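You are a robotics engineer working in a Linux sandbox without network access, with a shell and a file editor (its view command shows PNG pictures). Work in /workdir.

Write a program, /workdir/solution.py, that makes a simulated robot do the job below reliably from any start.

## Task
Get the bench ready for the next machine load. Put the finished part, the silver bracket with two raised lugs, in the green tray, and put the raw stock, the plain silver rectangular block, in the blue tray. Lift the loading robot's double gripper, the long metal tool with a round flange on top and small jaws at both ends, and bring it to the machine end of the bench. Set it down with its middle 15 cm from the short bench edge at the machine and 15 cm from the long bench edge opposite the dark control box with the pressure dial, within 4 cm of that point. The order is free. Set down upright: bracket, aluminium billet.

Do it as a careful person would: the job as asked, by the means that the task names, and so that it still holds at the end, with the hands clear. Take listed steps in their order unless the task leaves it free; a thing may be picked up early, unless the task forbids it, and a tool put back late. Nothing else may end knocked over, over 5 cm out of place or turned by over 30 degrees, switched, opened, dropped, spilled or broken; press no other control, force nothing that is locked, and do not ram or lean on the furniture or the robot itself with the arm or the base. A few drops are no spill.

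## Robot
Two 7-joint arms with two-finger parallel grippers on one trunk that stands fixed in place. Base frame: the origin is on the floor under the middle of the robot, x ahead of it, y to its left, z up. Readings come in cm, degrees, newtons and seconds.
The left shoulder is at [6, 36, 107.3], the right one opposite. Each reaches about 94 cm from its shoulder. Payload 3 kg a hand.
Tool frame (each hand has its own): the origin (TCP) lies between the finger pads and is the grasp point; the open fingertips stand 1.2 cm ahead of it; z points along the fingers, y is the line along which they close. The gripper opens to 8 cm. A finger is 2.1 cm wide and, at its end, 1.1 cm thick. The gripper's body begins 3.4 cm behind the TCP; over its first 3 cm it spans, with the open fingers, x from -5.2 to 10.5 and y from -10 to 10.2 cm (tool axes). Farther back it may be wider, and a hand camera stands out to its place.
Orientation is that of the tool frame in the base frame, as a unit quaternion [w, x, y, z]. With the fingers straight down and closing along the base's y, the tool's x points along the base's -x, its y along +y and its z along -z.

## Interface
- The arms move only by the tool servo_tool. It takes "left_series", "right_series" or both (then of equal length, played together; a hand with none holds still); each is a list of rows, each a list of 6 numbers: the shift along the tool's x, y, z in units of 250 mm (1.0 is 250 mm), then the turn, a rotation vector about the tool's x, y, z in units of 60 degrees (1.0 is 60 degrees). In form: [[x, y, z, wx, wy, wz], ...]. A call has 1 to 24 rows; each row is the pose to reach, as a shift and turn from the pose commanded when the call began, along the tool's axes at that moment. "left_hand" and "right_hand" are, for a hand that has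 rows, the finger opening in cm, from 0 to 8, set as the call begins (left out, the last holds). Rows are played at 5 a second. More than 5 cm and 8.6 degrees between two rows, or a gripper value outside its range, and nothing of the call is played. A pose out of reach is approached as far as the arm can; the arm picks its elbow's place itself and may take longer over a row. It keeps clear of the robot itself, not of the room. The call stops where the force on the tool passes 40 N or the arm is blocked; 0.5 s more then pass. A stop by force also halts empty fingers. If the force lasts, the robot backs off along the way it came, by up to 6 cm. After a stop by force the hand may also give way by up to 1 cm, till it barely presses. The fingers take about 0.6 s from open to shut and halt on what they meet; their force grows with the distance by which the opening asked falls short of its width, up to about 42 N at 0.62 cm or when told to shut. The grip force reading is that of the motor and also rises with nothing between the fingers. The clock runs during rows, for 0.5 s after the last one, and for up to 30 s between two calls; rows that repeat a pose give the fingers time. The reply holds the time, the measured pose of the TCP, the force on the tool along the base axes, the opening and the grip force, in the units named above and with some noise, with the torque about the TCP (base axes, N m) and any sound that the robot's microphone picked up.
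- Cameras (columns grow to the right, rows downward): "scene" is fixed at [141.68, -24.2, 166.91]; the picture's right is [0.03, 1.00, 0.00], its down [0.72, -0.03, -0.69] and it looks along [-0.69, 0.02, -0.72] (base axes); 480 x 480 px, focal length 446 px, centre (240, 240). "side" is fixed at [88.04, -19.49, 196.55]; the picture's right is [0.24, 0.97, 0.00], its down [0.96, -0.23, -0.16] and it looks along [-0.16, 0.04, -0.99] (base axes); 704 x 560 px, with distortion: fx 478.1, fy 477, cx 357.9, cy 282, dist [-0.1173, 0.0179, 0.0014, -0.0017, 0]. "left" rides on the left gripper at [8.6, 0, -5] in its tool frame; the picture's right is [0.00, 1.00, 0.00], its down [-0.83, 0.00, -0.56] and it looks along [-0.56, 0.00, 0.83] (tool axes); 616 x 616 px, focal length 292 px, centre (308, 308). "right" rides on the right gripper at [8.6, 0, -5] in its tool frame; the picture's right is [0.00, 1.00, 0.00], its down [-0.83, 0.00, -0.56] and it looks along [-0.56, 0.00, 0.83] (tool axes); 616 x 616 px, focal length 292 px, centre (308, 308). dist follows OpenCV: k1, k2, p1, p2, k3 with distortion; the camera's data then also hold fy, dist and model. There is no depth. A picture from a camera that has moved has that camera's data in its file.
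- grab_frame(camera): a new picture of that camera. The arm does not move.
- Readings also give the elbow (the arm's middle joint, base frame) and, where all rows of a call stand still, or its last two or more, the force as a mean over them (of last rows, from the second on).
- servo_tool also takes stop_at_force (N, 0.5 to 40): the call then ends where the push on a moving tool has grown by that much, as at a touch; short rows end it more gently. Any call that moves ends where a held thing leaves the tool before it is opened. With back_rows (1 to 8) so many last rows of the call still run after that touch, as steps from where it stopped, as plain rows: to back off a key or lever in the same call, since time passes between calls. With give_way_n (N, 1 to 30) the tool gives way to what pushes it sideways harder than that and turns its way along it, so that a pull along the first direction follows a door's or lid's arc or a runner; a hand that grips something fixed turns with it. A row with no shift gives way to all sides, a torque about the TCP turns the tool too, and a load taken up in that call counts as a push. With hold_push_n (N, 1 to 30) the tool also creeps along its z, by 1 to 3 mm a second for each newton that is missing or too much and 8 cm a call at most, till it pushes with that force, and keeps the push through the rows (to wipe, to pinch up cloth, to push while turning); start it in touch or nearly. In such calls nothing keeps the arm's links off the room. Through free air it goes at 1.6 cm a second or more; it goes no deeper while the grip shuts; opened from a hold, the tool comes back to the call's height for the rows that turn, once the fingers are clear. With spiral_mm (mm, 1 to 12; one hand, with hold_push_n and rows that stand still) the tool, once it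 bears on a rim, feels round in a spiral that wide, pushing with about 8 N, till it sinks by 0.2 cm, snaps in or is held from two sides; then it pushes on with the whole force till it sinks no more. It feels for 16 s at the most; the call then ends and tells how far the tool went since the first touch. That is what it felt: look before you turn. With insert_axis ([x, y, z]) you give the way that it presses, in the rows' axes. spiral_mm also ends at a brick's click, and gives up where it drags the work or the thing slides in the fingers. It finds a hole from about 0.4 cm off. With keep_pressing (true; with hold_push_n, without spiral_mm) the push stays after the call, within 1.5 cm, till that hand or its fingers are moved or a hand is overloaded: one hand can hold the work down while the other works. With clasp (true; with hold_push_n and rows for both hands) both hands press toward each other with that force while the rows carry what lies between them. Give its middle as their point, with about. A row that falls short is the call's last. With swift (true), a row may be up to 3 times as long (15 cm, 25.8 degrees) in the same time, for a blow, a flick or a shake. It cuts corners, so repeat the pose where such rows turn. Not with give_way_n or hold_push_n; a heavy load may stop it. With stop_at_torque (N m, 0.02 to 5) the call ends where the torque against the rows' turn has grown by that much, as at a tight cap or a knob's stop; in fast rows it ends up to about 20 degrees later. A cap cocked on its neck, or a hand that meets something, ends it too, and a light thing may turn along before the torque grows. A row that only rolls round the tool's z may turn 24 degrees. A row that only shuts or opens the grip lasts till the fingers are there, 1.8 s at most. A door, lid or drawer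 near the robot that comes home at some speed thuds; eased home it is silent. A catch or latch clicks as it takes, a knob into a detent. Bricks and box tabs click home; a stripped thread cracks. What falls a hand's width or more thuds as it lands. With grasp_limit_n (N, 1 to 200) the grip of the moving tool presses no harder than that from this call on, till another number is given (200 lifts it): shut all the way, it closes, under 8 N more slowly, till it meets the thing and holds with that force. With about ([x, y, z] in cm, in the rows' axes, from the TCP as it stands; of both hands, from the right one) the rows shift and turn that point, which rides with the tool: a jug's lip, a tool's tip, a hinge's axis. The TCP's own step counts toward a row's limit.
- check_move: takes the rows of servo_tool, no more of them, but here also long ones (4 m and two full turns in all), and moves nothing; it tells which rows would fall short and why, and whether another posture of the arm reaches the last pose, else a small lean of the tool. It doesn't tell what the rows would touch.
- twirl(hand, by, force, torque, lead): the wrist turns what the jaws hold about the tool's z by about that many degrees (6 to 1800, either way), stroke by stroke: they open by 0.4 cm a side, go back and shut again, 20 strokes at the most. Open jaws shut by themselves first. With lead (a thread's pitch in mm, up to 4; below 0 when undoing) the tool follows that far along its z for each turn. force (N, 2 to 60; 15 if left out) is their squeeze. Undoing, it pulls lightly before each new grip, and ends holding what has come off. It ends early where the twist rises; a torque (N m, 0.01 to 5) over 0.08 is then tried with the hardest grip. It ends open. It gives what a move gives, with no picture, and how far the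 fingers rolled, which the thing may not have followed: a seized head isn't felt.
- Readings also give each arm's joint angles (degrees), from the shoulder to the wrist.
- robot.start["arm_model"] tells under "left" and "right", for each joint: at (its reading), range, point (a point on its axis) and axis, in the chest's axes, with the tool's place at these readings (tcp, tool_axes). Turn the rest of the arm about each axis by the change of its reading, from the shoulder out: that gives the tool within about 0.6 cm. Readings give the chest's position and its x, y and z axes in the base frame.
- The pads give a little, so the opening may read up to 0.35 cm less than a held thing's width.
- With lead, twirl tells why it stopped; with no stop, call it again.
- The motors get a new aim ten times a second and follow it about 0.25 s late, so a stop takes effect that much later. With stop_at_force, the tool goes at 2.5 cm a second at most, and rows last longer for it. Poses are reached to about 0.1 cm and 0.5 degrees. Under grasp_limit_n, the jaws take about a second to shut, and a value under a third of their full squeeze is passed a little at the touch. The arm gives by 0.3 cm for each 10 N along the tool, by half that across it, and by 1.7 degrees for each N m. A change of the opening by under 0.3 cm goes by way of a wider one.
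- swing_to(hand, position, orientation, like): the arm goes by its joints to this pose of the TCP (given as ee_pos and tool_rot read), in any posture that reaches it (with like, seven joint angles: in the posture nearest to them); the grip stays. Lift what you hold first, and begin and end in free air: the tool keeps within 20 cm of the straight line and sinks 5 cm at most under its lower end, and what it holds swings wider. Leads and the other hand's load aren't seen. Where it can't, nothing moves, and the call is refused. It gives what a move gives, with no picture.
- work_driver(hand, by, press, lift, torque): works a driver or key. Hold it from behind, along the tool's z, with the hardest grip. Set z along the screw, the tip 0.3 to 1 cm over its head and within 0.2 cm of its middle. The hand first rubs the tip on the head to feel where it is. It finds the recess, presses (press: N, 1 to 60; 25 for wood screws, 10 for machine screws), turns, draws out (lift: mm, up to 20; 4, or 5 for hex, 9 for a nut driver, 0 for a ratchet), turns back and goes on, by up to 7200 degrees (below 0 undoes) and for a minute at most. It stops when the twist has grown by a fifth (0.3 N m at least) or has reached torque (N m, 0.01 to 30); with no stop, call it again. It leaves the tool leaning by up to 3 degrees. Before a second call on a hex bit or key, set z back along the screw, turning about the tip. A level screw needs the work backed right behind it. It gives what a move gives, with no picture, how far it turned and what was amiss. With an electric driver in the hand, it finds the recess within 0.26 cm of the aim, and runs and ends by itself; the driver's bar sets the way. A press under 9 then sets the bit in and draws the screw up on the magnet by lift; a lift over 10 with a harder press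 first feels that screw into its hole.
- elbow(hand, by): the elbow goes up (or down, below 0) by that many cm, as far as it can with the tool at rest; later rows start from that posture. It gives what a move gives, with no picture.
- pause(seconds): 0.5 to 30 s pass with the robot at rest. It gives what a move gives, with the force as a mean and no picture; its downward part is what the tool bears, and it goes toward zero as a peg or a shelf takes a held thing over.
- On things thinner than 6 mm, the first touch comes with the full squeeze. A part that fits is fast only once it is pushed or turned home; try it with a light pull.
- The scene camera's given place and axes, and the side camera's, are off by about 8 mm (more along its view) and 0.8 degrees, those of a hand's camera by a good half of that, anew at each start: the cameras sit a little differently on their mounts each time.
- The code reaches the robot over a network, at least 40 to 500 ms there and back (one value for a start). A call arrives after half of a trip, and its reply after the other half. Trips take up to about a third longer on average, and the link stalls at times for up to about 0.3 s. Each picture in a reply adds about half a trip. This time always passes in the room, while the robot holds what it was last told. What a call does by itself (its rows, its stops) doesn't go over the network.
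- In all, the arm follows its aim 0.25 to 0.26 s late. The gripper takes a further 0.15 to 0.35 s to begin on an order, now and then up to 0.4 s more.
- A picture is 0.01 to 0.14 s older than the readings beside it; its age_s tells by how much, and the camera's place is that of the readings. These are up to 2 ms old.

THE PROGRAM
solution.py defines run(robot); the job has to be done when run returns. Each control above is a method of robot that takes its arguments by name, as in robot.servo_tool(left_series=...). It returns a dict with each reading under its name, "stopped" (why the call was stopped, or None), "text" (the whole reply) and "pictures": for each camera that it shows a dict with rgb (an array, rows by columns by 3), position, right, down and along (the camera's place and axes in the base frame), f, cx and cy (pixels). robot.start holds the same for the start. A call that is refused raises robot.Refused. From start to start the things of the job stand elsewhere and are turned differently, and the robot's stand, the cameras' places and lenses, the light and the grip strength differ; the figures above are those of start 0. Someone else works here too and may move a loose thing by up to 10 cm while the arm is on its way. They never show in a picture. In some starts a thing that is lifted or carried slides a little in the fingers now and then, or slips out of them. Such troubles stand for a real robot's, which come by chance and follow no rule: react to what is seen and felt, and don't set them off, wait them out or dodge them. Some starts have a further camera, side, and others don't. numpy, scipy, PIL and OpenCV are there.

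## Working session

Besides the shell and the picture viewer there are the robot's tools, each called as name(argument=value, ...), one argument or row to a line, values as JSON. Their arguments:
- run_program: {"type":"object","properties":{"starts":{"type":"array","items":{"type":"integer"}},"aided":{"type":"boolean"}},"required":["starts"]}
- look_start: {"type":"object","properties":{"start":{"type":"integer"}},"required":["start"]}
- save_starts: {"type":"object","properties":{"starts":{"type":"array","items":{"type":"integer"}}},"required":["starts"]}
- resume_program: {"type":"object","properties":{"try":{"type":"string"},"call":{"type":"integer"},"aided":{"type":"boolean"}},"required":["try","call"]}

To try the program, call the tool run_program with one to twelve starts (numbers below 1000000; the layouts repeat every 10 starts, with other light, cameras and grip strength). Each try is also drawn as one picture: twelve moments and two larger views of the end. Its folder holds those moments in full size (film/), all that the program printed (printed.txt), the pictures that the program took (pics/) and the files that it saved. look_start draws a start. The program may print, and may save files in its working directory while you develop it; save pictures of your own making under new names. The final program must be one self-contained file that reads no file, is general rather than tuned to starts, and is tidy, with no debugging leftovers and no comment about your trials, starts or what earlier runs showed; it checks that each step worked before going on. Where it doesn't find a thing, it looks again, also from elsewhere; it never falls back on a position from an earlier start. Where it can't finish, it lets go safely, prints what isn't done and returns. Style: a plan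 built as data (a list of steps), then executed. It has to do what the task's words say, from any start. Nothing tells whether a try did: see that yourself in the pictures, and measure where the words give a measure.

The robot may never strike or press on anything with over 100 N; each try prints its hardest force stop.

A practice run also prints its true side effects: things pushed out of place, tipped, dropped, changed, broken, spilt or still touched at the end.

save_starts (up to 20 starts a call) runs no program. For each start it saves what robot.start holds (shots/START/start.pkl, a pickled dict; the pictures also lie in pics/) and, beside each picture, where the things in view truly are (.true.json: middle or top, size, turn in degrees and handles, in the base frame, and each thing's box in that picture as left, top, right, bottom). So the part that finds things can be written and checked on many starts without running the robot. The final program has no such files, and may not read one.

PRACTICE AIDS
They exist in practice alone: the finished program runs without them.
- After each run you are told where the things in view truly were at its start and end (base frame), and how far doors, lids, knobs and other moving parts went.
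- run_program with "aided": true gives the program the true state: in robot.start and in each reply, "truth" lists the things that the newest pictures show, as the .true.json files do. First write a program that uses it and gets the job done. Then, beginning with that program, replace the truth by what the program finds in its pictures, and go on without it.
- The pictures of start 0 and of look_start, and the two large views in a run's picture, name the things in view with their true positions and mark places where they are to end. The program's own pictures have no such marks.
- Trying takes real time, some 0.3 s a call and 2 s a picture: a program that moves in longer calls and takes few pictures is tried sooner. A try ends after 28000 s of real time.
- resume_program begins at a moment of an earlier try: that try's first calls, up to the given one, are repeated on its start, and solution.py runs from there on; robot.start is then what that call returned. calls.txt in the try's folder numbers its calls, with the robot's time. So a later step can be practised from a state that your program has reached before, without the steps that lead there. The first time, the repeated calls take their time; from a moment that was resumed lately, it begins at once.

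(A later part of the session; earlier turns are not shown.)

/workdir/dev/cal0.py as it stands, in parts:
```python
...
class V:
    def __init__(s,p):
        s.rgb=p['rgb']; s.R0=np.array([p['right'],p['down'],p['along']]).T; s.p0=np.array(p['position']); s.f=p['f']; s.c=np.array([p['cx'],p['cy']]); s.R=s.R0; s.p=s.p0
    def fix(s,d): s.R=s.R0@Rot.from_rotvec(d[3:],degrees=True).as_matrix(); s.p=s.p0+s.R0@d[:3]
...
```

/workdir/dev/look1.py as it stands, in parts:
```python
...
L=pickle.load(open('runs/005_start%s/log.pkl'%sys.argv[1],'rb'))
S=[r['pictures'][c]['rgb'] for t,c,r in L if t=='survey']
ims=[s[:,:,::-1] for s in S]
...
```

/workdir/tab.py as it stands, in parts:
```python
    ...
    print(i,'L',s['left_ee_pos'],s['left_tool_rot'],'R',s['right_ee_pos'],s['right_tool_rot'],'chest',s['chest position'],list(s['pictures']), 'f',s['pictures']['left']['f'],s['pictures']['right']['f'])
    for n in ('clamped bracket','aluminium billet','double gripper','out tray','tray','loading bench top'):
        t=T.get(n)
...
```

View /workdir/v.png

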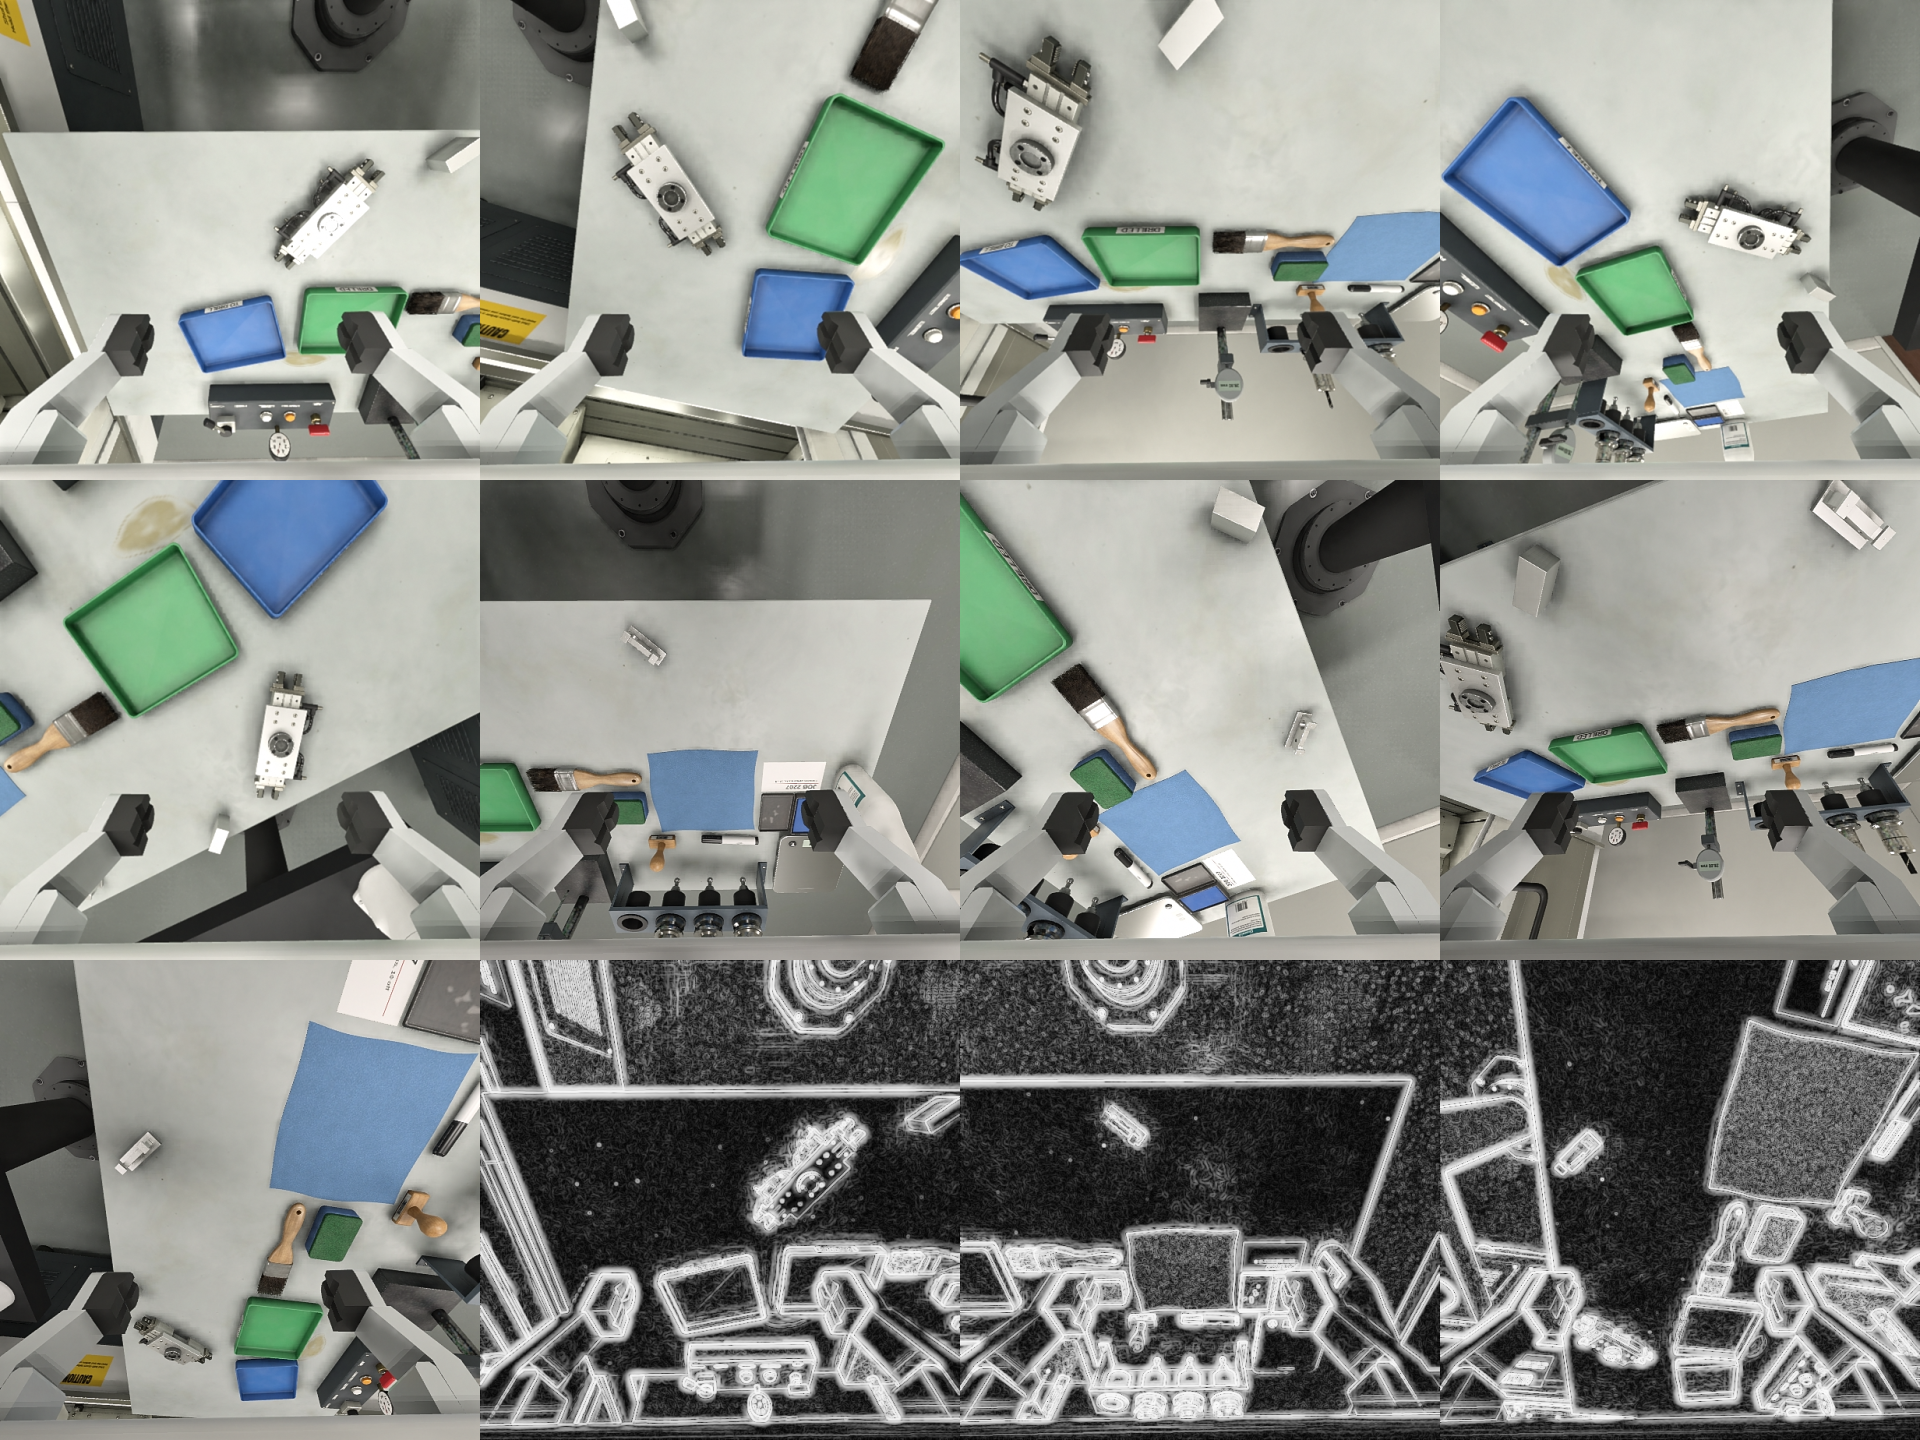

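```bash
cd /workdir; cat > dev/p1_geometry.py <<'E'
"""Ready the loading bench: the double gripper to the machine end, two parts into their trays.

The things are found by fitting box models of them to the edges in the hand cameras' pictures.
Lengths are in cm and angles in degrees, in the robot's base frame unless said otherwise.
"""
import itertools
from dataclasses import dataclass, replace
from functools import cached_property

import cv2
import numpy as np
from scipy.optimize import least_squares
from scipy.spatial import cKDTree
from scipy.spatial.transform import Rotation

UP = np.array([0.0, 0.0, 1.0])


# ---------------------------------------------------------------- geometry

def turn(axis, angle):
    """The matrix of a turn about the x, y or z axis (0, 1, 2)."""
    c, s = np.cos(np.radians(angle)), np.sin(np.radians(angle))
    a, b = (axis + 1) % 3, (axis + 2) % 3
    matrix = np.eye(3)
    matrix[a, a], matrix[a, b], matrix[b, a], matrix[b, b] = c, -s, s, c
    return matrix


def heading(vector):
    return np.degrees(np.arctan2(vector[1], vector[0]))


def wrap(angle, period=360):
    return (angle + period / 2) % period - period / 2


def unit(vectors):
    return vectors / (np.linalg.norm(vectors, axis=-1, keepdims=True) + 1e-9)


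def box(x, y, z):
    """A box from its three spans; a single number is a size centred on zero."""
    return np.array([(-s / 2, s / 2) if np.isscalar(s) else sorted(s) for s in (x, y, z)]).T


def corners(solid):
    return np.array(list(itertools.product(*solid.T)))


def grid(xs, ys, z=0.0):
    """Points of a level grid, indexed [x, y]."""
    return np.stack(np.broadcast_arrays(np.asarray(xs)[:, None], np.asarray(ys), z), -1)


E
cat > dev/p2_shapes.py <<'E'
# ---------------------------------------------------------------- what the things look like

@dataclass(frozen=True)
class Grip:
    """The fingers close along this axis of a thing, about this height, on this width."""
    axis: int
    height: float
    width: float
    cost: float = 0.0


class Shape:
    """A thing as boxes and level rings: x along its length, origin in the middle of its foot."""

    def __init__(self, name, boxes, spacing, rings=(), extras=(), grips=(), falls=(),
                 period=180, colour=None):
        self.name, self.boxes, self.grips = name, np.array(boxes), grips
        self.period, self.colour = period, colour
        self.solids = list(boxes) + list(extras)
        self.hull = np.vstack([corners(solid) for solid in self.solids])
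        self.stances = [np.eye(3)] + [turn(*fall) for fall in falls]
        samples = [s for solid in boxes for s in self._edges(solid, spacing)]
        for radius, height in rings:
            for angle in np.arange(0, 360, np.degrees(spacing / radius)):
                axes = turn(2, angle)
                samples.append((radius * axes[:, 0] + height * UP, axes[:, 1], UP, UP))
        self.points, self.tangents, *self.faces = np.array(samples).transpose(1, 0, 2)

    @staticmethod
    def _edges(solid, spacing):
        """Points along a box's edges, each with its direction and its two faces' normals."""
        axes = np.eye(3)
        for along, i, j in itertools.product(range(3), (0, 1), (0, 1)):
            a, b = (along + 1) % 3, (along + 2) % 3
            stops = np.linspace(*solid[:, along], int(np.ptp(solid[:, along]) / spacing) + 1)
            for stop in (stops[1:] + stops[:-1]) / 2:
                point = axes[along] * stop + axes[a] * solid[i, a] + axes[b] * solid[j, b]
                yield point, axes[along], axes[a] * (2 * i - 1), axes[b] * (2 * j - 1)

    def showing(self, eye):
        """Which edge points an eye sees; of a coloured thing only the outline counts."""
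        rays = eye - self.points
        first, second = ((rays * face).sum(1) > 0 for face in self.faces)
        if self.colour:
            return first ^ second
        walls = self.boxes + np.array([[0.03], [-0.03]])
        hits = (walls[:, :, None] - self.points) / (rays + 1e-9)
        enter, leave = hits.min(1).max(-1), hits.max(1).min(-1)
        return (first | second) & ~((enter < leave) & (leave > 0)).any(0)


@dataclass(frozen=True)
class Pose:
    """A thing at rest on a level floor, in one of its stances (0 is upright)."""
    shape: Shape
    x: float
    y: float
    yaw: float
    floor: float
    stance: int = 0
    score: float = 0.0

    @property
    def xy(self):
        return np.array([self.x, self.y])

    @cached_property
    def axes(self):
        return turn(2, self.yaw) @ self.shape.stances[self.stance]

    @cached_property
    def origin(self):
        hull = self.shape.hull @ self.axes.T
        middle = self.axes[:, 2] * self.shape.hull[:, 2].max() / 2
        return np.array([self.x - middle[0], self.y - middle[1], self.floor - hull[:, 2].min()])

    def to_base(self, points):
        return points @ self.axes.T + self.origin

    def to_own(self, points):
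        return (points - self.origin) @ self.axes

    def nudged(self, x=0.0, y=0.0, yaw=0.0, floor=0.0):
        return replace(self, x=self.x + x, y=self.y + y, yaw=self.yaw + yaw,
                       floor=self.floor + floor)


BILLET = Shape(
    "billet", [box(5.0, 2.2, (0, 4.0))], spacing=0.4,
    grips=(Grip(1, 2.8, 2.2), Grip(0, 2.8, 5.0, cost=2)), falls=((0, 90), (1, 90)))
BRACKET = Shape(
    "bracket",
    [box(6.6, 2.4, (0, 0.6)), box(5.6, 0.85, (0.6, 2.8))]
    + [box((1.9 * end, 2.9 * end), 1.3, (3.1, 3.6)) for end in (-1, 1)], spacing=0.4,
    grips=(Grip(1, 2.2, 0.85), Grip(0, 2.9, 5.8, cost=4)), falls=((0, 99),))
DOUBLE_GRIPPER = Shape(
    "double gripper",
    [box(11.6, 6.0, (2.6, 3.6))]
    + [box((2.2 * end, 7.6 * end), 4.2, (0, 2.6)) for end in (-1, 1)]
    + [box((9.0 * end, 10.8 * end), (1.0 * side, 2.0 * side), (0.7, 1.9))
       for end in (-1, 1) for side in (-1, 1)],
    spacing=0.7, rings=((1.8, 4.6), (0.9, 4.6)),
    grips=(Grip(1, 3.4, 6.0),))
GREEN_TRAY = Shape("green tray", [box(17.0, 20.0, (0, 2.4))], spacing=0.8, colour="green")
BLUE_TRAY = Shape("blue tray", [box(17.0, 20.0, (0, 2.4))], spacing=0.8, colour="blue")


E
cat > dev/p3_vision.py <<'E'
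# ---------------------------------------------------------------- pictures

def hand_solids(gap):
    """The hand in its tool frame: body, mounting block and camera, then the fingers."""
    half = gap / 2
    return [box(4.8, 20.4, (-8, -3.4)), box((-5.2, -2.4), 4, (-8, -3.4)),
            box((6.8, 10.5), 4.4, (-8, -3.8))] + [
        box(width, (side * (half + inner), side * (half + outer)), span) for side in (-1, 1)
        for width, inner, outer, span in ((2.1, 0, 1.1, (-0.4, 1.2)), (2.4, 0.2, 1.9, (-1.8, -0.4)),
                                          (2.8, 0.8, 2.6, (-3.4, -1.8)))]


class View:
    """One picture, with its edges and the correction of its camera's mount."""

    BINS = 12
    TURN_WEIGHT = 7.0

    def __init__(self, picture, mount, hidden=()):
        self.rgb, self.mount = np.asarray(picture["rgb"]), mount
        self.given_axes = np.array([picture["right"], picture["down"], picture["along"]]).T
        self.given_eye = np.array(picture["position"], float)
        self.focus = np.array([picture["f"], picture.get("fy", picture["f"])])
        self.centre = np.array([picture["cx"], picture["cy"]]) - 0.5
        if np.any(picture.get("dist")):
            lens = np.vstack([np.c_[np.diag(self.focus), self.centre], UP])
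            self.rgb = cv2.undistort(self.rgb, lens, np.array(picture["dist"], float))
        self.remount()
        blocked = np.zeros(self.rgb.shape[:2], np.uint8)
        for points in hidden:
            cv2.fillConvexPoly(blocked, cv2.convexHull(self.project(points).astype(np.int32)), 1)
        blocked = cv2.dilate(blocked, np.ones((3, 3)), iterations=16 * bool(len(hidden)))
        self.clear = np.pad(blocked[2:-2, 2:-2] == 0, 2)

    def remount(self):
        self.axes = self.given_axes @ Rotation.from_rotvec(self.mount[3:], degrees=True).as_matrix()
        self.eye = self.given_eye + self.given_axes @ self.mount[:3]

    def project(self, points):
        local = (points - self.eye) @ self.axes
        return local[..., :2] / np.maximum(local[..., 2:], 0.3) * self.focus + self.centre

    def pixel(self, points):
        """Row and column of each point; those out of view fall on the picture's border."""
        uv = np.clip(self.project(points) + 0.5, 0, np.array(self.clear.shape[::-1]) - 1).astype(int)
        return uv[..., 1], uv[..., 0]

    def normals(self, points, tangents):
        along = unit(self.project(points + 0.1 * tangents) - self.project(points))
        return along[..., ::-1] * (1, -1)

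    def pixel_size(self, point):
        return np.linalg.norm(point - self.eye) / self.focus[0]

    def edges_of(self, pose):
        """The edge points of a thing's model that this view should show, in the thing's frame."""
        shape = pose.shape
        shown = shape.showing(pose.to_own(self.eye)) & self.clear[self.pixel(pose.to_base(shape.points))]
        points = shape.points[shown]
        return points, self.normals(pose.to_base(points), shape.tangents[shown] @ pose.axes.T)

    @cached_property
    def tints(self):
        """Masks of the green, the blue and the light grey pixels."""
        hue, saturation, value = cv2.split(cv2.cvtColor(cv2.blur(self.rgb, (3, 3)), cv2.COLOR_RGB2HSV))
        vivid = (saturation > 75) & (value > 30)
        return {"green": vivid & (hue > 45) & (hue < 88), "blue": vivid & (hue > 98) & (hue < 125),
                "grey": (saturation < 60) & (value > 95)}

    @cached_property
    def edgels(self):
        """Places and normals of the sharp edges; soft shadows are left out."""
        light = np.log(cv2.cvtColor(self.rgb, cv2.COLOR_RGB2GRAY).astype(np.float32) + 20)
        fine, broad = (np.dstack([cv2.Sobel(cv2.GaussianBlur(light, (0, 0), blur), -1, *order) / 8
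                                  for order in ((1, 0), (0, 1))]) for blur in (0.8, 3.5))
        normal, size = unit(fine), np.linalg.norm(fine, axis=2)
        sharp = np.clip(size - np.maximum((broad * normal).sum(2), 0), 0, None)
        noise = max(np.percentile(size[self.clear], 20), 0.0013)
        steep = cv2.split((normal * (sharp / noise * 30)[..., None]).clip(-20000, 20000).astype(np.int16))
        rows, columns = np.nonzero(cv2.Canny(*steep, 75, 150, L2gradient=True) * self.clear)
        return np.c_[columns, rows].astype(float), normal[rows, columns]

    def _key(self, uv, normals):
        x, y = normals.T
        return np.c_[uv, self.TURN_WEIGHT * (x * x - y * y), self.TURN_WEIGHT * 2 * x * y]

    @cached_property
    def _tree(self):
        return cKDTree(self._key(*self.edgels))

    def nearest_edges(self, points, normals):
        """For each point the nearest edge that runs the same way: how far off, and where."""
        distance, index = self._tree.query(self._key(self.project(points), normals))
        return distance, self.edgels[0][index]

    def bin_of(self, normals):
        return np.round(heading(normals.T) * self.BINS / 180).astype(int) % self.BINS

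    def nearness(self, floor):
        """Per edge direction: how much nearer each pixel is to an edge than its surroundings."""
        if not hasattr(self, "_nearness"):
            spread = 0.3 * self.focus[0] / max(1.1 * (self.eye[2] - floor), 12)
            uv, normals = self.edgels
            layers = []
            for k in range(self.BINS):
                u, v = uv[abs(wrap(heading(normals.T) - k * 180 / self.BINS, 180)) < 15].astype(int).T
                empty = np.ones(self.clear.shape, np.uint8)
                empty[v, u] = 0
                near = np.exp(-0.5 * (cv2.distanceTransform(empty, cv2.DIST_L2, 3).clip(0, 40) / spread) ** 2)
                layers.append((near - cv2.blur(near, (int(10 * spread) | 1,) * 2)) * self.clear)
            self._nearness = np.array(layers, np.float16)
        return self._nearness


# ---------------------------------------------------------------- fitting models to pictures

def align(poses, views, reaches=(8, 5, 3), mounts=()):
    """Pull the models onto the edges. Given the cameras' mounts, fit them and the floor too."""
    shared = 6 * len(mounts) + 1 if len(mounts) else 0

    def apply(values):
        for k, mount in enumerate(mounts):
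            mount[:] = values[1 + 6 * k:7 + 6 * k]
        for view in views if shared else ():
            view.remount()
        return [pose.nudged(*shift, values[0] if shared else 0.0)
                for pose, shift in zip(poses, values[shared:].reshape(-1, 3))]

    def residuals(values):
        moved = apply(values)
        errors = [((view.project(moved[k].to_base(points)) - targets) * normals).sum(1)
                  for k, view, points, targets, normals in matches]
        return np.concatenate(errors + [values[1:shared], 0.1 * values])

    values = np.concatenate([np.zeros(min(shared, 1)), *mounts, np.zeros(3 * len(poses))])
    for reach in reaches:
        matches = []
        for (k, pose), view in itertools.product(enumerate(apply(values)), views):
            points, normals = view.edges_of(pose)
            if len(points) >= 8:
                distance, targets = view.nearest_edges(pose.to_base(points), normals)
                near = distance < reach
                matches.append((k, view, points[near], targets[near], normals[near]))
        values = least_squares(residuals, values, loss="cauchy", f_scale=reach / 3, max_nfev=4).x
    return [replace(pose, score=agreement(pose, views)) for pose in apply(values)]


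def agreement(pose, views):
    """The share of a model's visible edge points that lie on edges in the pictures."""
    found, expected = 0.0, 0.1 * len(pose.shape.points)
    for view in views:
        points, normals = view.edges_of(pose)
        if len(points):
            distance, _ = view.nearest_edges(pose.to_base(points), normals)
            size = view.pixel_size(pose.origin)
            weight = min(0.12 / size, 1.0)
            found += weight * (distance < 1.5 + 0.1 / size).sum()
            expected += weight * len(points)
    return found / expected


E
cat > dev/tools.py <<'E'
import pickle,glob,sys,os
sys.path.insert(0,'/workdir/dev')
exec(''.join(open(f).read() for f in sorted(glob.glob('/workdir/dev/p[1-3]_*.py'))))
CAM_AXES=np.array([[0,1,0],[-.8266,0,-.5628],[-.5628,0,.8266]]).T
def mkview(p,mount,gap=8):
    A=np.array([p['right'],p['down'],p['along']]).T; R=A@CAM_AXES.T; t=np.array(p['position'])-R@[8.65,0,-5.05]
    S=hand_solids(gap); S=S[:1]+S[3:]
    return View(p,mount,[corners(s)@R.T+t for s in S])
def load(f):
    L=pickle.load(open(f,'rb')); M={'left':np.zeros(6),'right':np.zeros(6)}
    Vs=[]
    for t,c,r in L:
        if c in M:
            v=mkview(r['pictures'][c],M[c],r.get('gap') or 8); v.tag=t; v.cam=c; Vs.append(v); T=r.get('all')
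    return L,M,Vs,T
def truepose(T,n):
    if n=='billet': t=T['aluminium billet']; return Pose(BILLET,*t['centre'][:2],t['yaw'],85.)
    if n=='bracket': t=T['clamped bracket']; return Pose(BRACKET,*t['centre'][:2],t['yaw']+90,85.)
    if n=='dg':
        t=T['double gripper']; c=np.array(t['centre'])+turn(2,t['yaw'])@[0,1.5,0]; return Pose(DOUBLE_GRIPPER,c[0],c[1],t['yaw'],85.)
    if n=='green': t=T['out tray']; return Pose(GREEN_TRAY,*t['top'][:2],t['yaw'],85.)
    if n=='blue': t=T['tray']; return Pose(BLUE_TRAY,*t['top'][:2],t['yaw'],85.)
def draw(v,poses,size=None,out=450,edges=False):
    c=v.project(poses[0].to_base(poses[0].shape.hull)); mid=(c.min(0)+c.max(0))/2; h=size or np.ptp(c,axis=0).max()*.65
    s=out/2/h; A=np.array([[s,0,out/2-s*mid[0]],[0,s,out/2-s*mid[1]]])
    im=cv2.warpAffine(v.rgb[:,:,::-1].copy(),A,(out,out),flags=cv2.INTER_CUBIC)
    if edges:
        for u in v.edgels[0]@A[:,:2].T+A[:,2]: cv2.circle(im,tuple(np.round(u).astype(int)),1,(255,120,0),-1)
    for p in poses:
        pts,n=v.edges_of(p)
        for u in v.project(p.to_base(pts))@A[:,:2].T+A[:,2]: cv2.circle(im,tuple(np.round(u).astype(int)),2,(0,0,255),-1)
    return im
def sheet(ims,cols,name='/workdir/v.png'):
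    while len(ims)%cols: ims.append(ims[0]*0)
    cv2.imwrite(name,np.vstack([np.hstack(ims[i:i+cols]) for i in range(0,len(ims),cols)]))
E
cat > dev/t1.py <<'E'
from tools import *
import time
for s in range(20,30):
    L,M,Vs,T=load(f'runs/005_start{s}/log.pkl'); t0=time.time()
    S=[v for v in Vs if v.tag=='survey']
    P=[truepose(T,n) for n in ('green','blue','billet')]
    Q=align(P,S,(16,12,8,5,3,3),list(M.values()))
    print(s,M['left'].round(2),M['right'].round(2),round(Q[0].floor,2),[(np.r_[q.xy-p.xy,q.yaw-p.yaw,q.score].round(2).tolist()) for p,q in zip(P,Q)],round(time.time()-t0,1))
    if s==21:
        ims=[draw(v,[truepose(T,'bracket')]) for v in Vs if v.tag=='clamped bracket']+[draw(v,[truepose(T,'dg')]) for v in Vs if v.tag=='double gripper']+[draw(v,[Q[2]],edges=True) for v in Vs if v.tag=='aluminium billet']+[draw(S[1],[Q[0]]),draw(S[3],[Q[1]],edges=True)]
        sheet(ims,4)
E
python3 dev/t1.py
```

```text
20 [ 0.51  0.27 -0.18  0.11  0.06  0.04] [ 0.03  0.16 -0.03  0.08 -0.39  0.05] 84.52 [[0.15, 0.18, -0.62, 0.7], [0.35, -0.58, -0.84, 0.79], [0.05, 0.42, 0.34, 0.6]] 1.6
21 [-0.09  0.42 -0.33 -0.08  0.08  0.04] [ 0.38 -0.12 -0.19  0.31 -0.59  0.49] 84.84 [[0.08, -0.04, 0.11, 0.73], [0.2, -0.38, -0.81, 0.75], [-0.1, 0.03, -0.23, 0.69]] 1.5
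22 [ 0.38  0.12 -0.39  0.08  0.12 -0.  ] [-0.02 -0.12 -0.96  0.41  0.14 -0.39] 85.25 [[-0.25, -0.13, 0.04, 0.72], [0.42, -0.41, -0.48, 0.78], [-0.16, 0.15, 0.6, 0.65]] 1.4
23 [ 0.54 -0.03  0.34 -0.24 -0.38 -0.17] [ 0.49  0.34 -0.94 -0.76 -0.63  0.05] 85.18 [[0.12, -0.17, -0.18, 0.69], [0.43, -0.3, 0.31, 0.81], [0.17, 0.18, 0.47, 0.7]] 1.4
24 [-0.76 -0.72  0.21 -0.29  0.3   0.06] [ 0.44 -0.23 -0.52 -0.38 -0.53 -0.1 ] 84.8 [[0.12, -0.25, -0.63, 0.79], [0.11, -0.39, -0.06, 0.8], [-0.07, 0.05, 0.15, 0.66]] 1.4
25 [-0.15 -0.35  0.23 -0.35  0.73  0.05] [-0.15  0.1  -0.15 -0.16  0.03  0.31] 84.95 [[0.11, -0.03, 0.2, 0.69], [0.35, -0.26, 0.0, 0.76], [-0.37, 0.03, 0.96, 0.61]] 1.2
26 [ 0.12  0.22 -0.69  0.15  0.15 -0.55] [-0.52  0.6  -0.18  0.1   0.23  0.64] 84.99 [[0.32, 0.1, 0.49, 0.75], [0.22, -0.29, -0.01, 0.82], [-0.1, 0.11, 0.77, 0.69]] 1.2
27 [-0.28 -0.33 -1.47  0.64  0.31 -0.32] [-0.2   0.07  0.03  0.37  0.14  0.22] 85.26 [[-0.08, -0.2, -0.29, 0.74], [0.22, -0.39, -0.35, 0.73], [0.15, 0.01, -0.54, 0.67]] 1.5
28 [-0.48 -0.04  0.62  0.14  0.3  -0.57] [ 0.36 -0.04 -0.37  0.06 -0.13  0.02] 84.73 [[0.14, -0.06, -0.31, 0.72], [0.45, -0.7, -0.71, 0.77], [-0.01, 0.02, 0.08, 0.67]] 1.5
29 [-0.35  0.57 -0.6   1.15  1.22 -0.83] [ 0.01 -0.23 -0.92 -0.05 -0.13 -0.12] 84.98 [[0.01, -0.0, -0.09, 0.63], [0.42, -0.46, -0.45, 0.8], [-0.07, 0.02, 1.35, 0.59]] 1.3
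```

View /workdir/v.png

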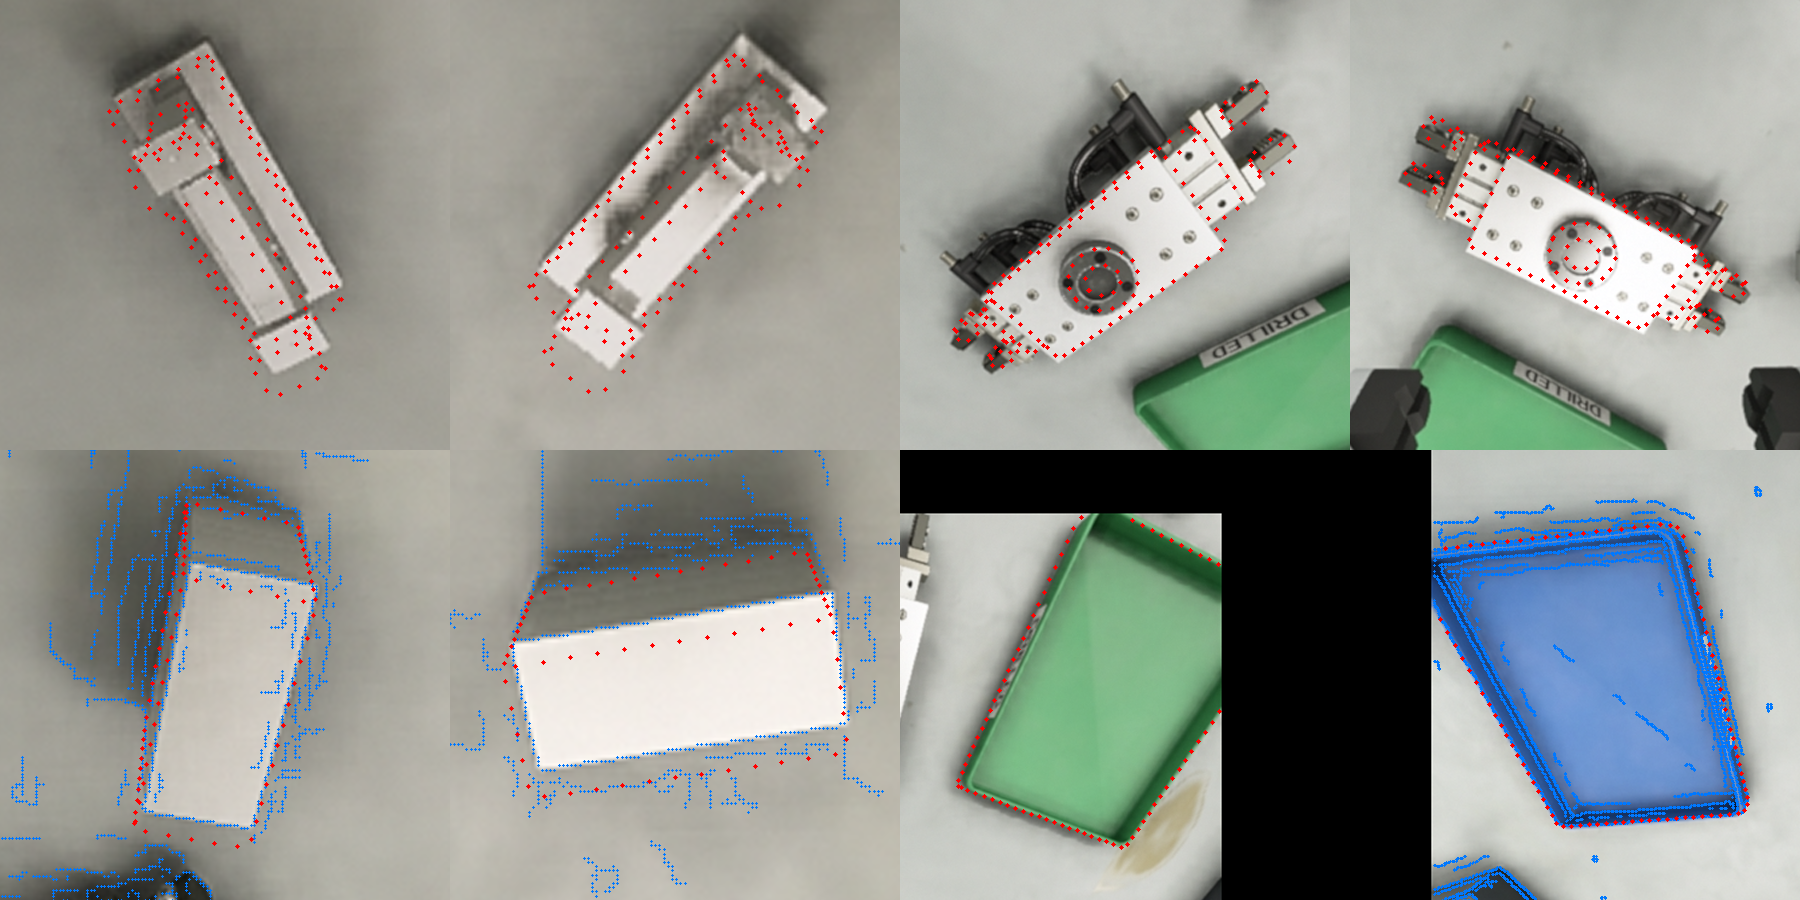

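```bash
cd /workdir; python3 - <<'E'
import re
s=open('dev/p3_vision.py').read()
a=s.index('    @cached_property\n    def edgels'); b=s.index('    def bin_of')
s=s[:a]+'''    @cached_property
    def slopes(self):
        """The brightness gradient at sharp edges; that of soft shadows is left out."""
        light = np.log(cv2.cvtColor(self.rgb, cv2.COLOR_RGB2GRAY).astype(np.float32) + 40)
        fine, broad = (np.dstack([cv2.Sobel(cv2.GaussianBlur(light, (0, 0), blur), -1, *order) / 8
                                  for order in ((1, 0), (0, 1))]) for blur in (0.8, 3.5))
        normal, size = unit(fine), np.linalg.norm(fine, axis=2)
        sharp = np.clip(size - np.maximum((broad * normal).sum(2), 0), 0, None)
        noise = max(np.percentile(size[self.clear], 20), 0.0013)
        return (normal * (sharp * self.clear / noise)[..., None]).astype(np.float32)

    def cross_sections(self, points, normals, reach):
        """How strong an edge that runs the model's way is, at steps across each model edge."""
        steps = np.arange(-reach, reach + 0.1, 0.5)
        along = normals[:, ::-1] * (1, -1)
        uv = self.project(points)[:, None] + normals[:, None] * steps[:, None]
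        slopes = np.mean([cv2.remap(self.slopes, (uv + shift * along[:, None]).astype(np.float32),
                                    None, cv2.INTER_LINEAR) for shift in (-1.5, 0, 1.5)], 0)
        across, aslant = (abs((slopes * way[:, None]).sum(2)) for way in (normals, along))
        strength = np.clip(across - 1.5 * aslant, 0, None)
        peak = (strength[:, 1:-1] >= strength[:, :-2]) & (strength[:, 1:-1] > strength[:, 2:])
        return steps[1:-1], strength[:, 1:-1] * peak

    @cached_property
    def edgels(self):
        size = np.linalg.norm(self.slopes, axis=2)
        steep = cv2.split((self.slopes * 30).clip(-20000, 20000).astype(np.int16))
        ridges = cv2.Canny(*steep, 90, 180, L2gradient=True) > 0
        rows, columns = np.nonzero(ridges & (size > 0.15 * cv2.dilate(size, np.ones((11, 11)))))
        return np.c_[columns, rows], self.slopes[rows, columns]

'''+s[b:]
s=s.replace("    TURN_WEIGHT = 7.0\n","")
s=s.replace('''                distance, targets = view.nearest_edges(pose.to_base(points), normals)
                near = distance < reach
                matches.append((k, view, points[near], targets[near], normals[near]))
''','''                steps, strength = view.cross_sections(pose.to_base(points), normals, reach)
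                offsets = steps[(strength * np.exp(-1.5 * (steps / reach) ** 2)).argmax(1)]
                targets = view.project(pose.to_base(points)) + normals * offsets[:, None]
                good = strength.max(1) > 4
                matches.append((k, view, points[good], targets[good], normals[good]))
''')
s=s.replace('''            distance, _ = view.nearest_edges(pose.to_base(points), normals)
            size = view.pixel_size(pose.origin)
            weight = min(0.12 / size, 1.0)
            found += weight * (distance < 1.5 + 0.1 / size).sum()
''','''            size = view.pixel_size(pose.origin)
            steps, strength = view.cross_sections(pose.to_base(points), normals, 2.5)
            strength = (strength * (abs(steps) <= 0.8 + 0.08 / size)).max(1)
            weight = min(0.12 / size, 1.0)
            found += weight * (strength ** 2 / (strength ** 2 + 4.0 ** 2)).sum()
''')
open('dev/p3_vision.py','w').write(s)
E
python3 dev/t1.py
```

```text
20 [ 0.89  0.24 -0.02 -0.31 -0.12  0.07] [-0.18  0.44 -0.29  0.16 -0.23 -0.06] 84.84 [[0.33, 0.11, -0.52, 0.58], [0.49, -0.49, -0.7, 0.78], [-0.08, 0.32, -0.3, 0.55]] 1.4
21 [-0.16  0.5  -0.68  0.06  0.17  0.04] [ 0.42 -0.14 -0.42  0.28 -0.63  0.28] 84.98 [[0.13, 0.08, -0.04, 0.57], [0.29, -0.33, -0.51, 0.71], [-0.27, 0.01, -0.56, 0.7]] 1.6
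22 [ 1.04  0.3  -0.05  0.54 -0.23  0.18] [ 0.18 -0.45 -0.93  0.65 -0.04 -0.13] 84.52 [[0.38, 0.11, -0.25, 0.68], [0.44, -0.48, -0.63, 0.79], [-0.2, 0.42, 1.15, 0.59]] 1.4
23 [ 0.3  -0.13  0.48 -0.13 -0.07 -0.39] [ 0.55  0.33 -0.75 -0.53 -0.75  0.22] 84.8 [[0.42, -0.1, -0.42, 0.61], [0.47, -0.44, -0.02, 0.68], [0.26, 0.14, 0.47, 0.67]] 1.8
24 [-0.76 -0.71  0.2  -0.21  0.32  0.05] [ 0.59 -0.21 -0.5  -0.31 -0.74 -0.09] 84.74 [[0.16, -0.25, -0.72, 0.7], [0.09, -0.46, -0.15, 0.74], [-0.08, 0.05, 0.63, 0.66]] 1.8
25 [ 0.36  0.19  0.19 -0.04  0.55  0.37] [ 0.21  0.22 -0.26 -0.13 -0.52  0.43] 85.05 [[0.19, -0.15, -0.09, 0.67], [0.44, -0.3, -0.32, 0.79], [-0.09, -0.15, 0.15, 0.65]] 1.7
26 [ 0.07  0.12 -0.56  0.15  0.24 -0.69] [-0.53  0.46  0.02  0.06  0.22  0.53] 84.79 [[0.42, 0.14, 0.41, 0.76], [0.33, -0.28, 0.07, 0.75], [-0.14, 0.11, 0.76, 0.71]] 1.7
27 [-0.07 -0.6  -1.45  0.64  0.26 -0.58] [-0.38  0.11 -0.15  0.68  0.44 -0.13] 85.01 [[0.24, 0.1, 0.18, 0.65], [0.64, -0.23, 0.44, 0.8], [-0.08, 0.18, -0.44, 0.62]] 1.7
28 [-0.64 -0.16  0.81  0.19  0.53 -0.81] [ 0.17 -0.19 -0.03  0.02  0.07  0.03] 84.4 [[0.44, -0.11, -0.23, 0.59], [0.5, -0.66, -0.74, 0.7], [-0.07, -0.05, 0.23, 0.69]] 1.4
29 [ 0.71 -0.12  0.46  0.33  0.42 -0.3 ] [ 0.16 -0.12 -1.09  0.26 -0.34  0.11] 84.8 [[0.21, 0.05, -0.38, 0.67], [0.44, -0.61, -0.66, 0.82], [0.03, -0.0, 1.05, 0.65]] 1.5
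```

View /workdir/v.png

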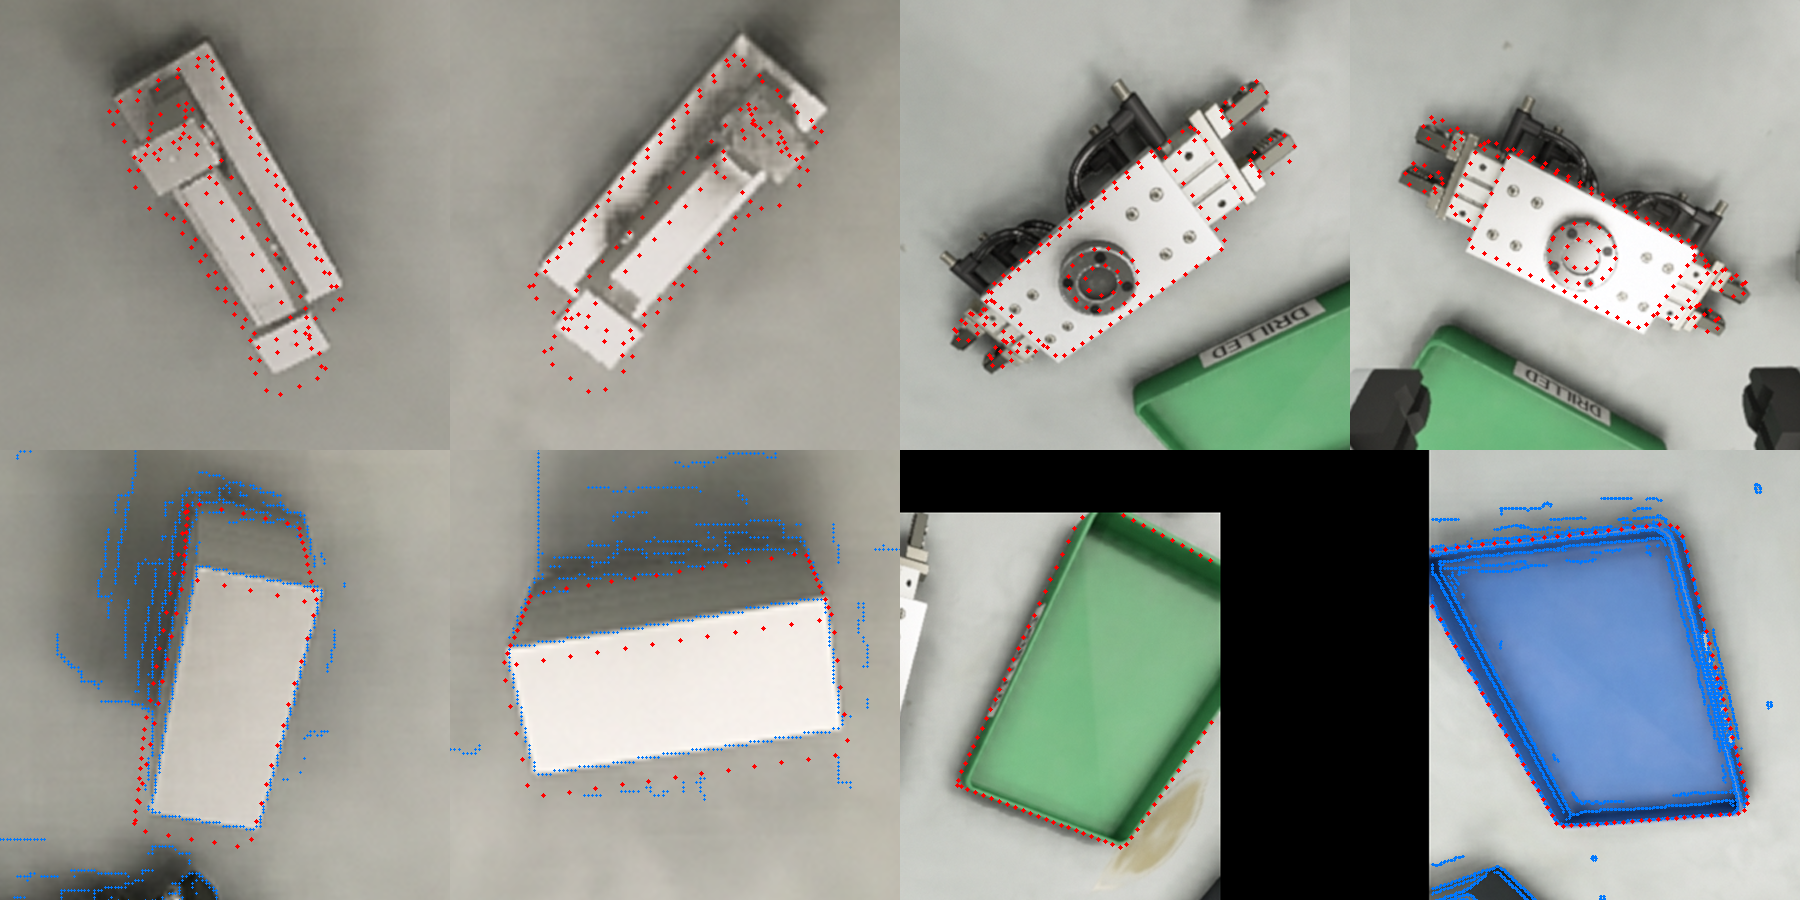

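```bash
cd /workdir; cat > dev/t2.py <<'E'
from tools import *
import copy
# dims are fitted by remapping each distinct coordinate value of a model
def tray(c): 
    return Shape(c+' tray',[box(17.0,20.0,(0,2.4))],.8,colour=c)
def remap(shape,P,d):
    Q=P.copy()
    if shape.colour:
        top=P[:,2]/2.4
        Q[:,0]+=P[:,0]/8.5*(d['tx0']*(1-top)+d['tx1']*top); Q[:,1]+=P[:,1]/10*(d['ty0']*(1-top)+d['ty1']*top); Q[:,2]+=top*d['tz']
        return Q
    if shape is BILLET: return Q
    for a in range(3):
        for val in VALS[shape.name][a]:
            m=abs(abs(P[:,a])-val)<1e-6; Q[m,a]+=(np.sign(P[m,a]) if a<2 else 1)*d[f'{shape.name[:2]}{"xyz"[a]}{val}']
    return Q
VALS={s.name:[sorted({round(abs(float(v)),3) for v in s.boxes[:,:,a].ravel()}|({r for r in (4.6,)} if a==2 and s is DOUBLE_GRIPPER else set())-({0} if a==2 else set())) for a in range(3)] for s in (BRACKET,DOUBLE_GRIPPER)}
names=['tx0','tx1','ty0','ty1','tz']+[f'{n[:2]}{"xyz"[a]}{v}' for n in VALS for a in range(3) for v in VALS[n][a]]
allD=[]
for s in range(20,30):
    L,M,Vs,T=load(f'runs/005_start{s}/log.pkl')
    P=[truepose(T,n) for n in ('green','blue','billet','bracket','dg')]
    x=np.zeros(12+len(names))
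    def ap(x):
        M['left'][:]=x[:6];M['right'][:]=x[6:12]
        for v in Vs: v.remount()
        return dict(zip(names,x[12:]))
    for it,reach in enumerate((16,12,8,6,5,4,3,3)):
        d=ap(x); ms=[]
        for p in P:
            for v in Vs:
                pts,n=v.edges_of(p)
                if len(pts)<8: continue
                W=p.to_base(remap(p.shape,pts,d)); st,S=v.cross_sections(W,n,reach)
                off=st[(S*np.exp(-1.5*(st/reach)**2)).argmax(1)]; g=S.max(1)>4
                ms.append((p,v,pts[g],(v.project(W)+n*off[:,None])[g],n[g]))
        def res(x):
            d=ap(x); return np.concatenate([((v.project(p.to_base(remap(p.shape,pts,d)))-t)*n).sum(1) for p,v,pts,t,n in ms]+[x[:12],x[12:]*3])
        if it<3: x[:12]=least_squares(lambda y:res(np.r_[y,x[12:]]),x[:12],loss='cauchy',f_scale=reach/3,max_nfev=4).x
        else: x=least_squares(res,x,loss='cauchy',f_scale=reach/3,max_nfev=3).x
    ap(x); allD.append(x[12:]); print(s,x[:12].round(2),flush=True)
    pickle.dump(x[:12],open(f'dev/mount{s}.pkl','wb'))
for n,m,sd in zip(names,np.median(allD,0),np.std(allD,0)): print(n,m.round(2),sd.round(2),end=' | ')
E
time python3 dev/t2.py
```

```text
20 [ 0.37  0.46  0.12 -0.2   0.2   0.23 -0.1   0.38  0.22  0.07 -0.23 -0.1 ]
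21 [-0.14  0.53 -0.28  0.04  0.14  0.02  0.43 -0.15  0.21  0.37 -0.53  0.48]
22 [ 0.13 -0.21  0.12 -0.06  0.32 -0.09 -0.12 -0.39 -0.51  0.57  0.29 -0.43]
23 [ 0.21 -0.15  0.35 -0.13 -0.16 -0.13  0.12  0.36 -0.42 -0.57 -0.17 -0.01]
24 [-0.64 -0.19  0.11  0.2   0.2   0.2   0.24 -0.1  -0.13 -0.21 -0.25 -0.2 ]
25 [ 0.45  0.24  0.38  0.06  0.4   0.55 -0.18  0.19  0.34 -0.08  0.18  0.62]
26 [-0.04  0.26 -0.51  0.17  0.27 -0.37 -0.44  0.31  0.64 -0.12  0.07  0.61]
27 [-0.26 -0.63 -1.23  0.51  0.28 -0.25 -0.14 -0.09  0.37  0.47  0.27 -0.08]
28 [-0.59  0.16  0.51  0.3   0.38 -0.54 -0.04  0.17  0.15  0.24  0.45 -0.4 ]
29 [ 0.63 -0.14  0.67  0.19  0.45 -0.11 -0.11  0.02 -0.65  0.37  0.07 -0.1 ]
tx0 -0.28 0.05 | tx1 -0.31 0.03 | ty0 -0.26 0.08 | ty1 -0.32 0.04 | tz -0.07 0.07 | brx1.9 0.01 0.01 | brx2.8 0.1 0.1 | brx2.9 -0.01 0.02 | brx3.3 -0.01 0.02 | bry0.425 -0.03 0.01 | bry0.65 0.05 0.02 | bry1.2 -0.0 0.03 | brz0.0 0.59 0.06 | brz0.6 0.0 0.04 | brz2.8 0.15 0.03 | brz3.1 0.43 0.04 | brz3.6 -0.05 0.03 | dox2.2 0.25 0.69 | dox5.8 -0.03 0.01 | dox7.6 0.21 0.02 | dox9.0 0.1 0.03 | dox10.8 0.18 0.02 | doy1.0 -0.06 0.02 | doy2.0 -0.2 0.01 | doy2.1 -0.02 0.03 | doy3.0 0.11 0.03 | doz0.0 0.18 0.24 | doz0.7 -0.02 0.07 | doz1.9 -0.02 0.07 | doz2.6 -0.03 0.07 | doz3.6 -0.14 0.08 | doz4.6 -0.0 0.08 | 
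real	1m28.196s
user	1m46.324s
sys	0m0.736s
```

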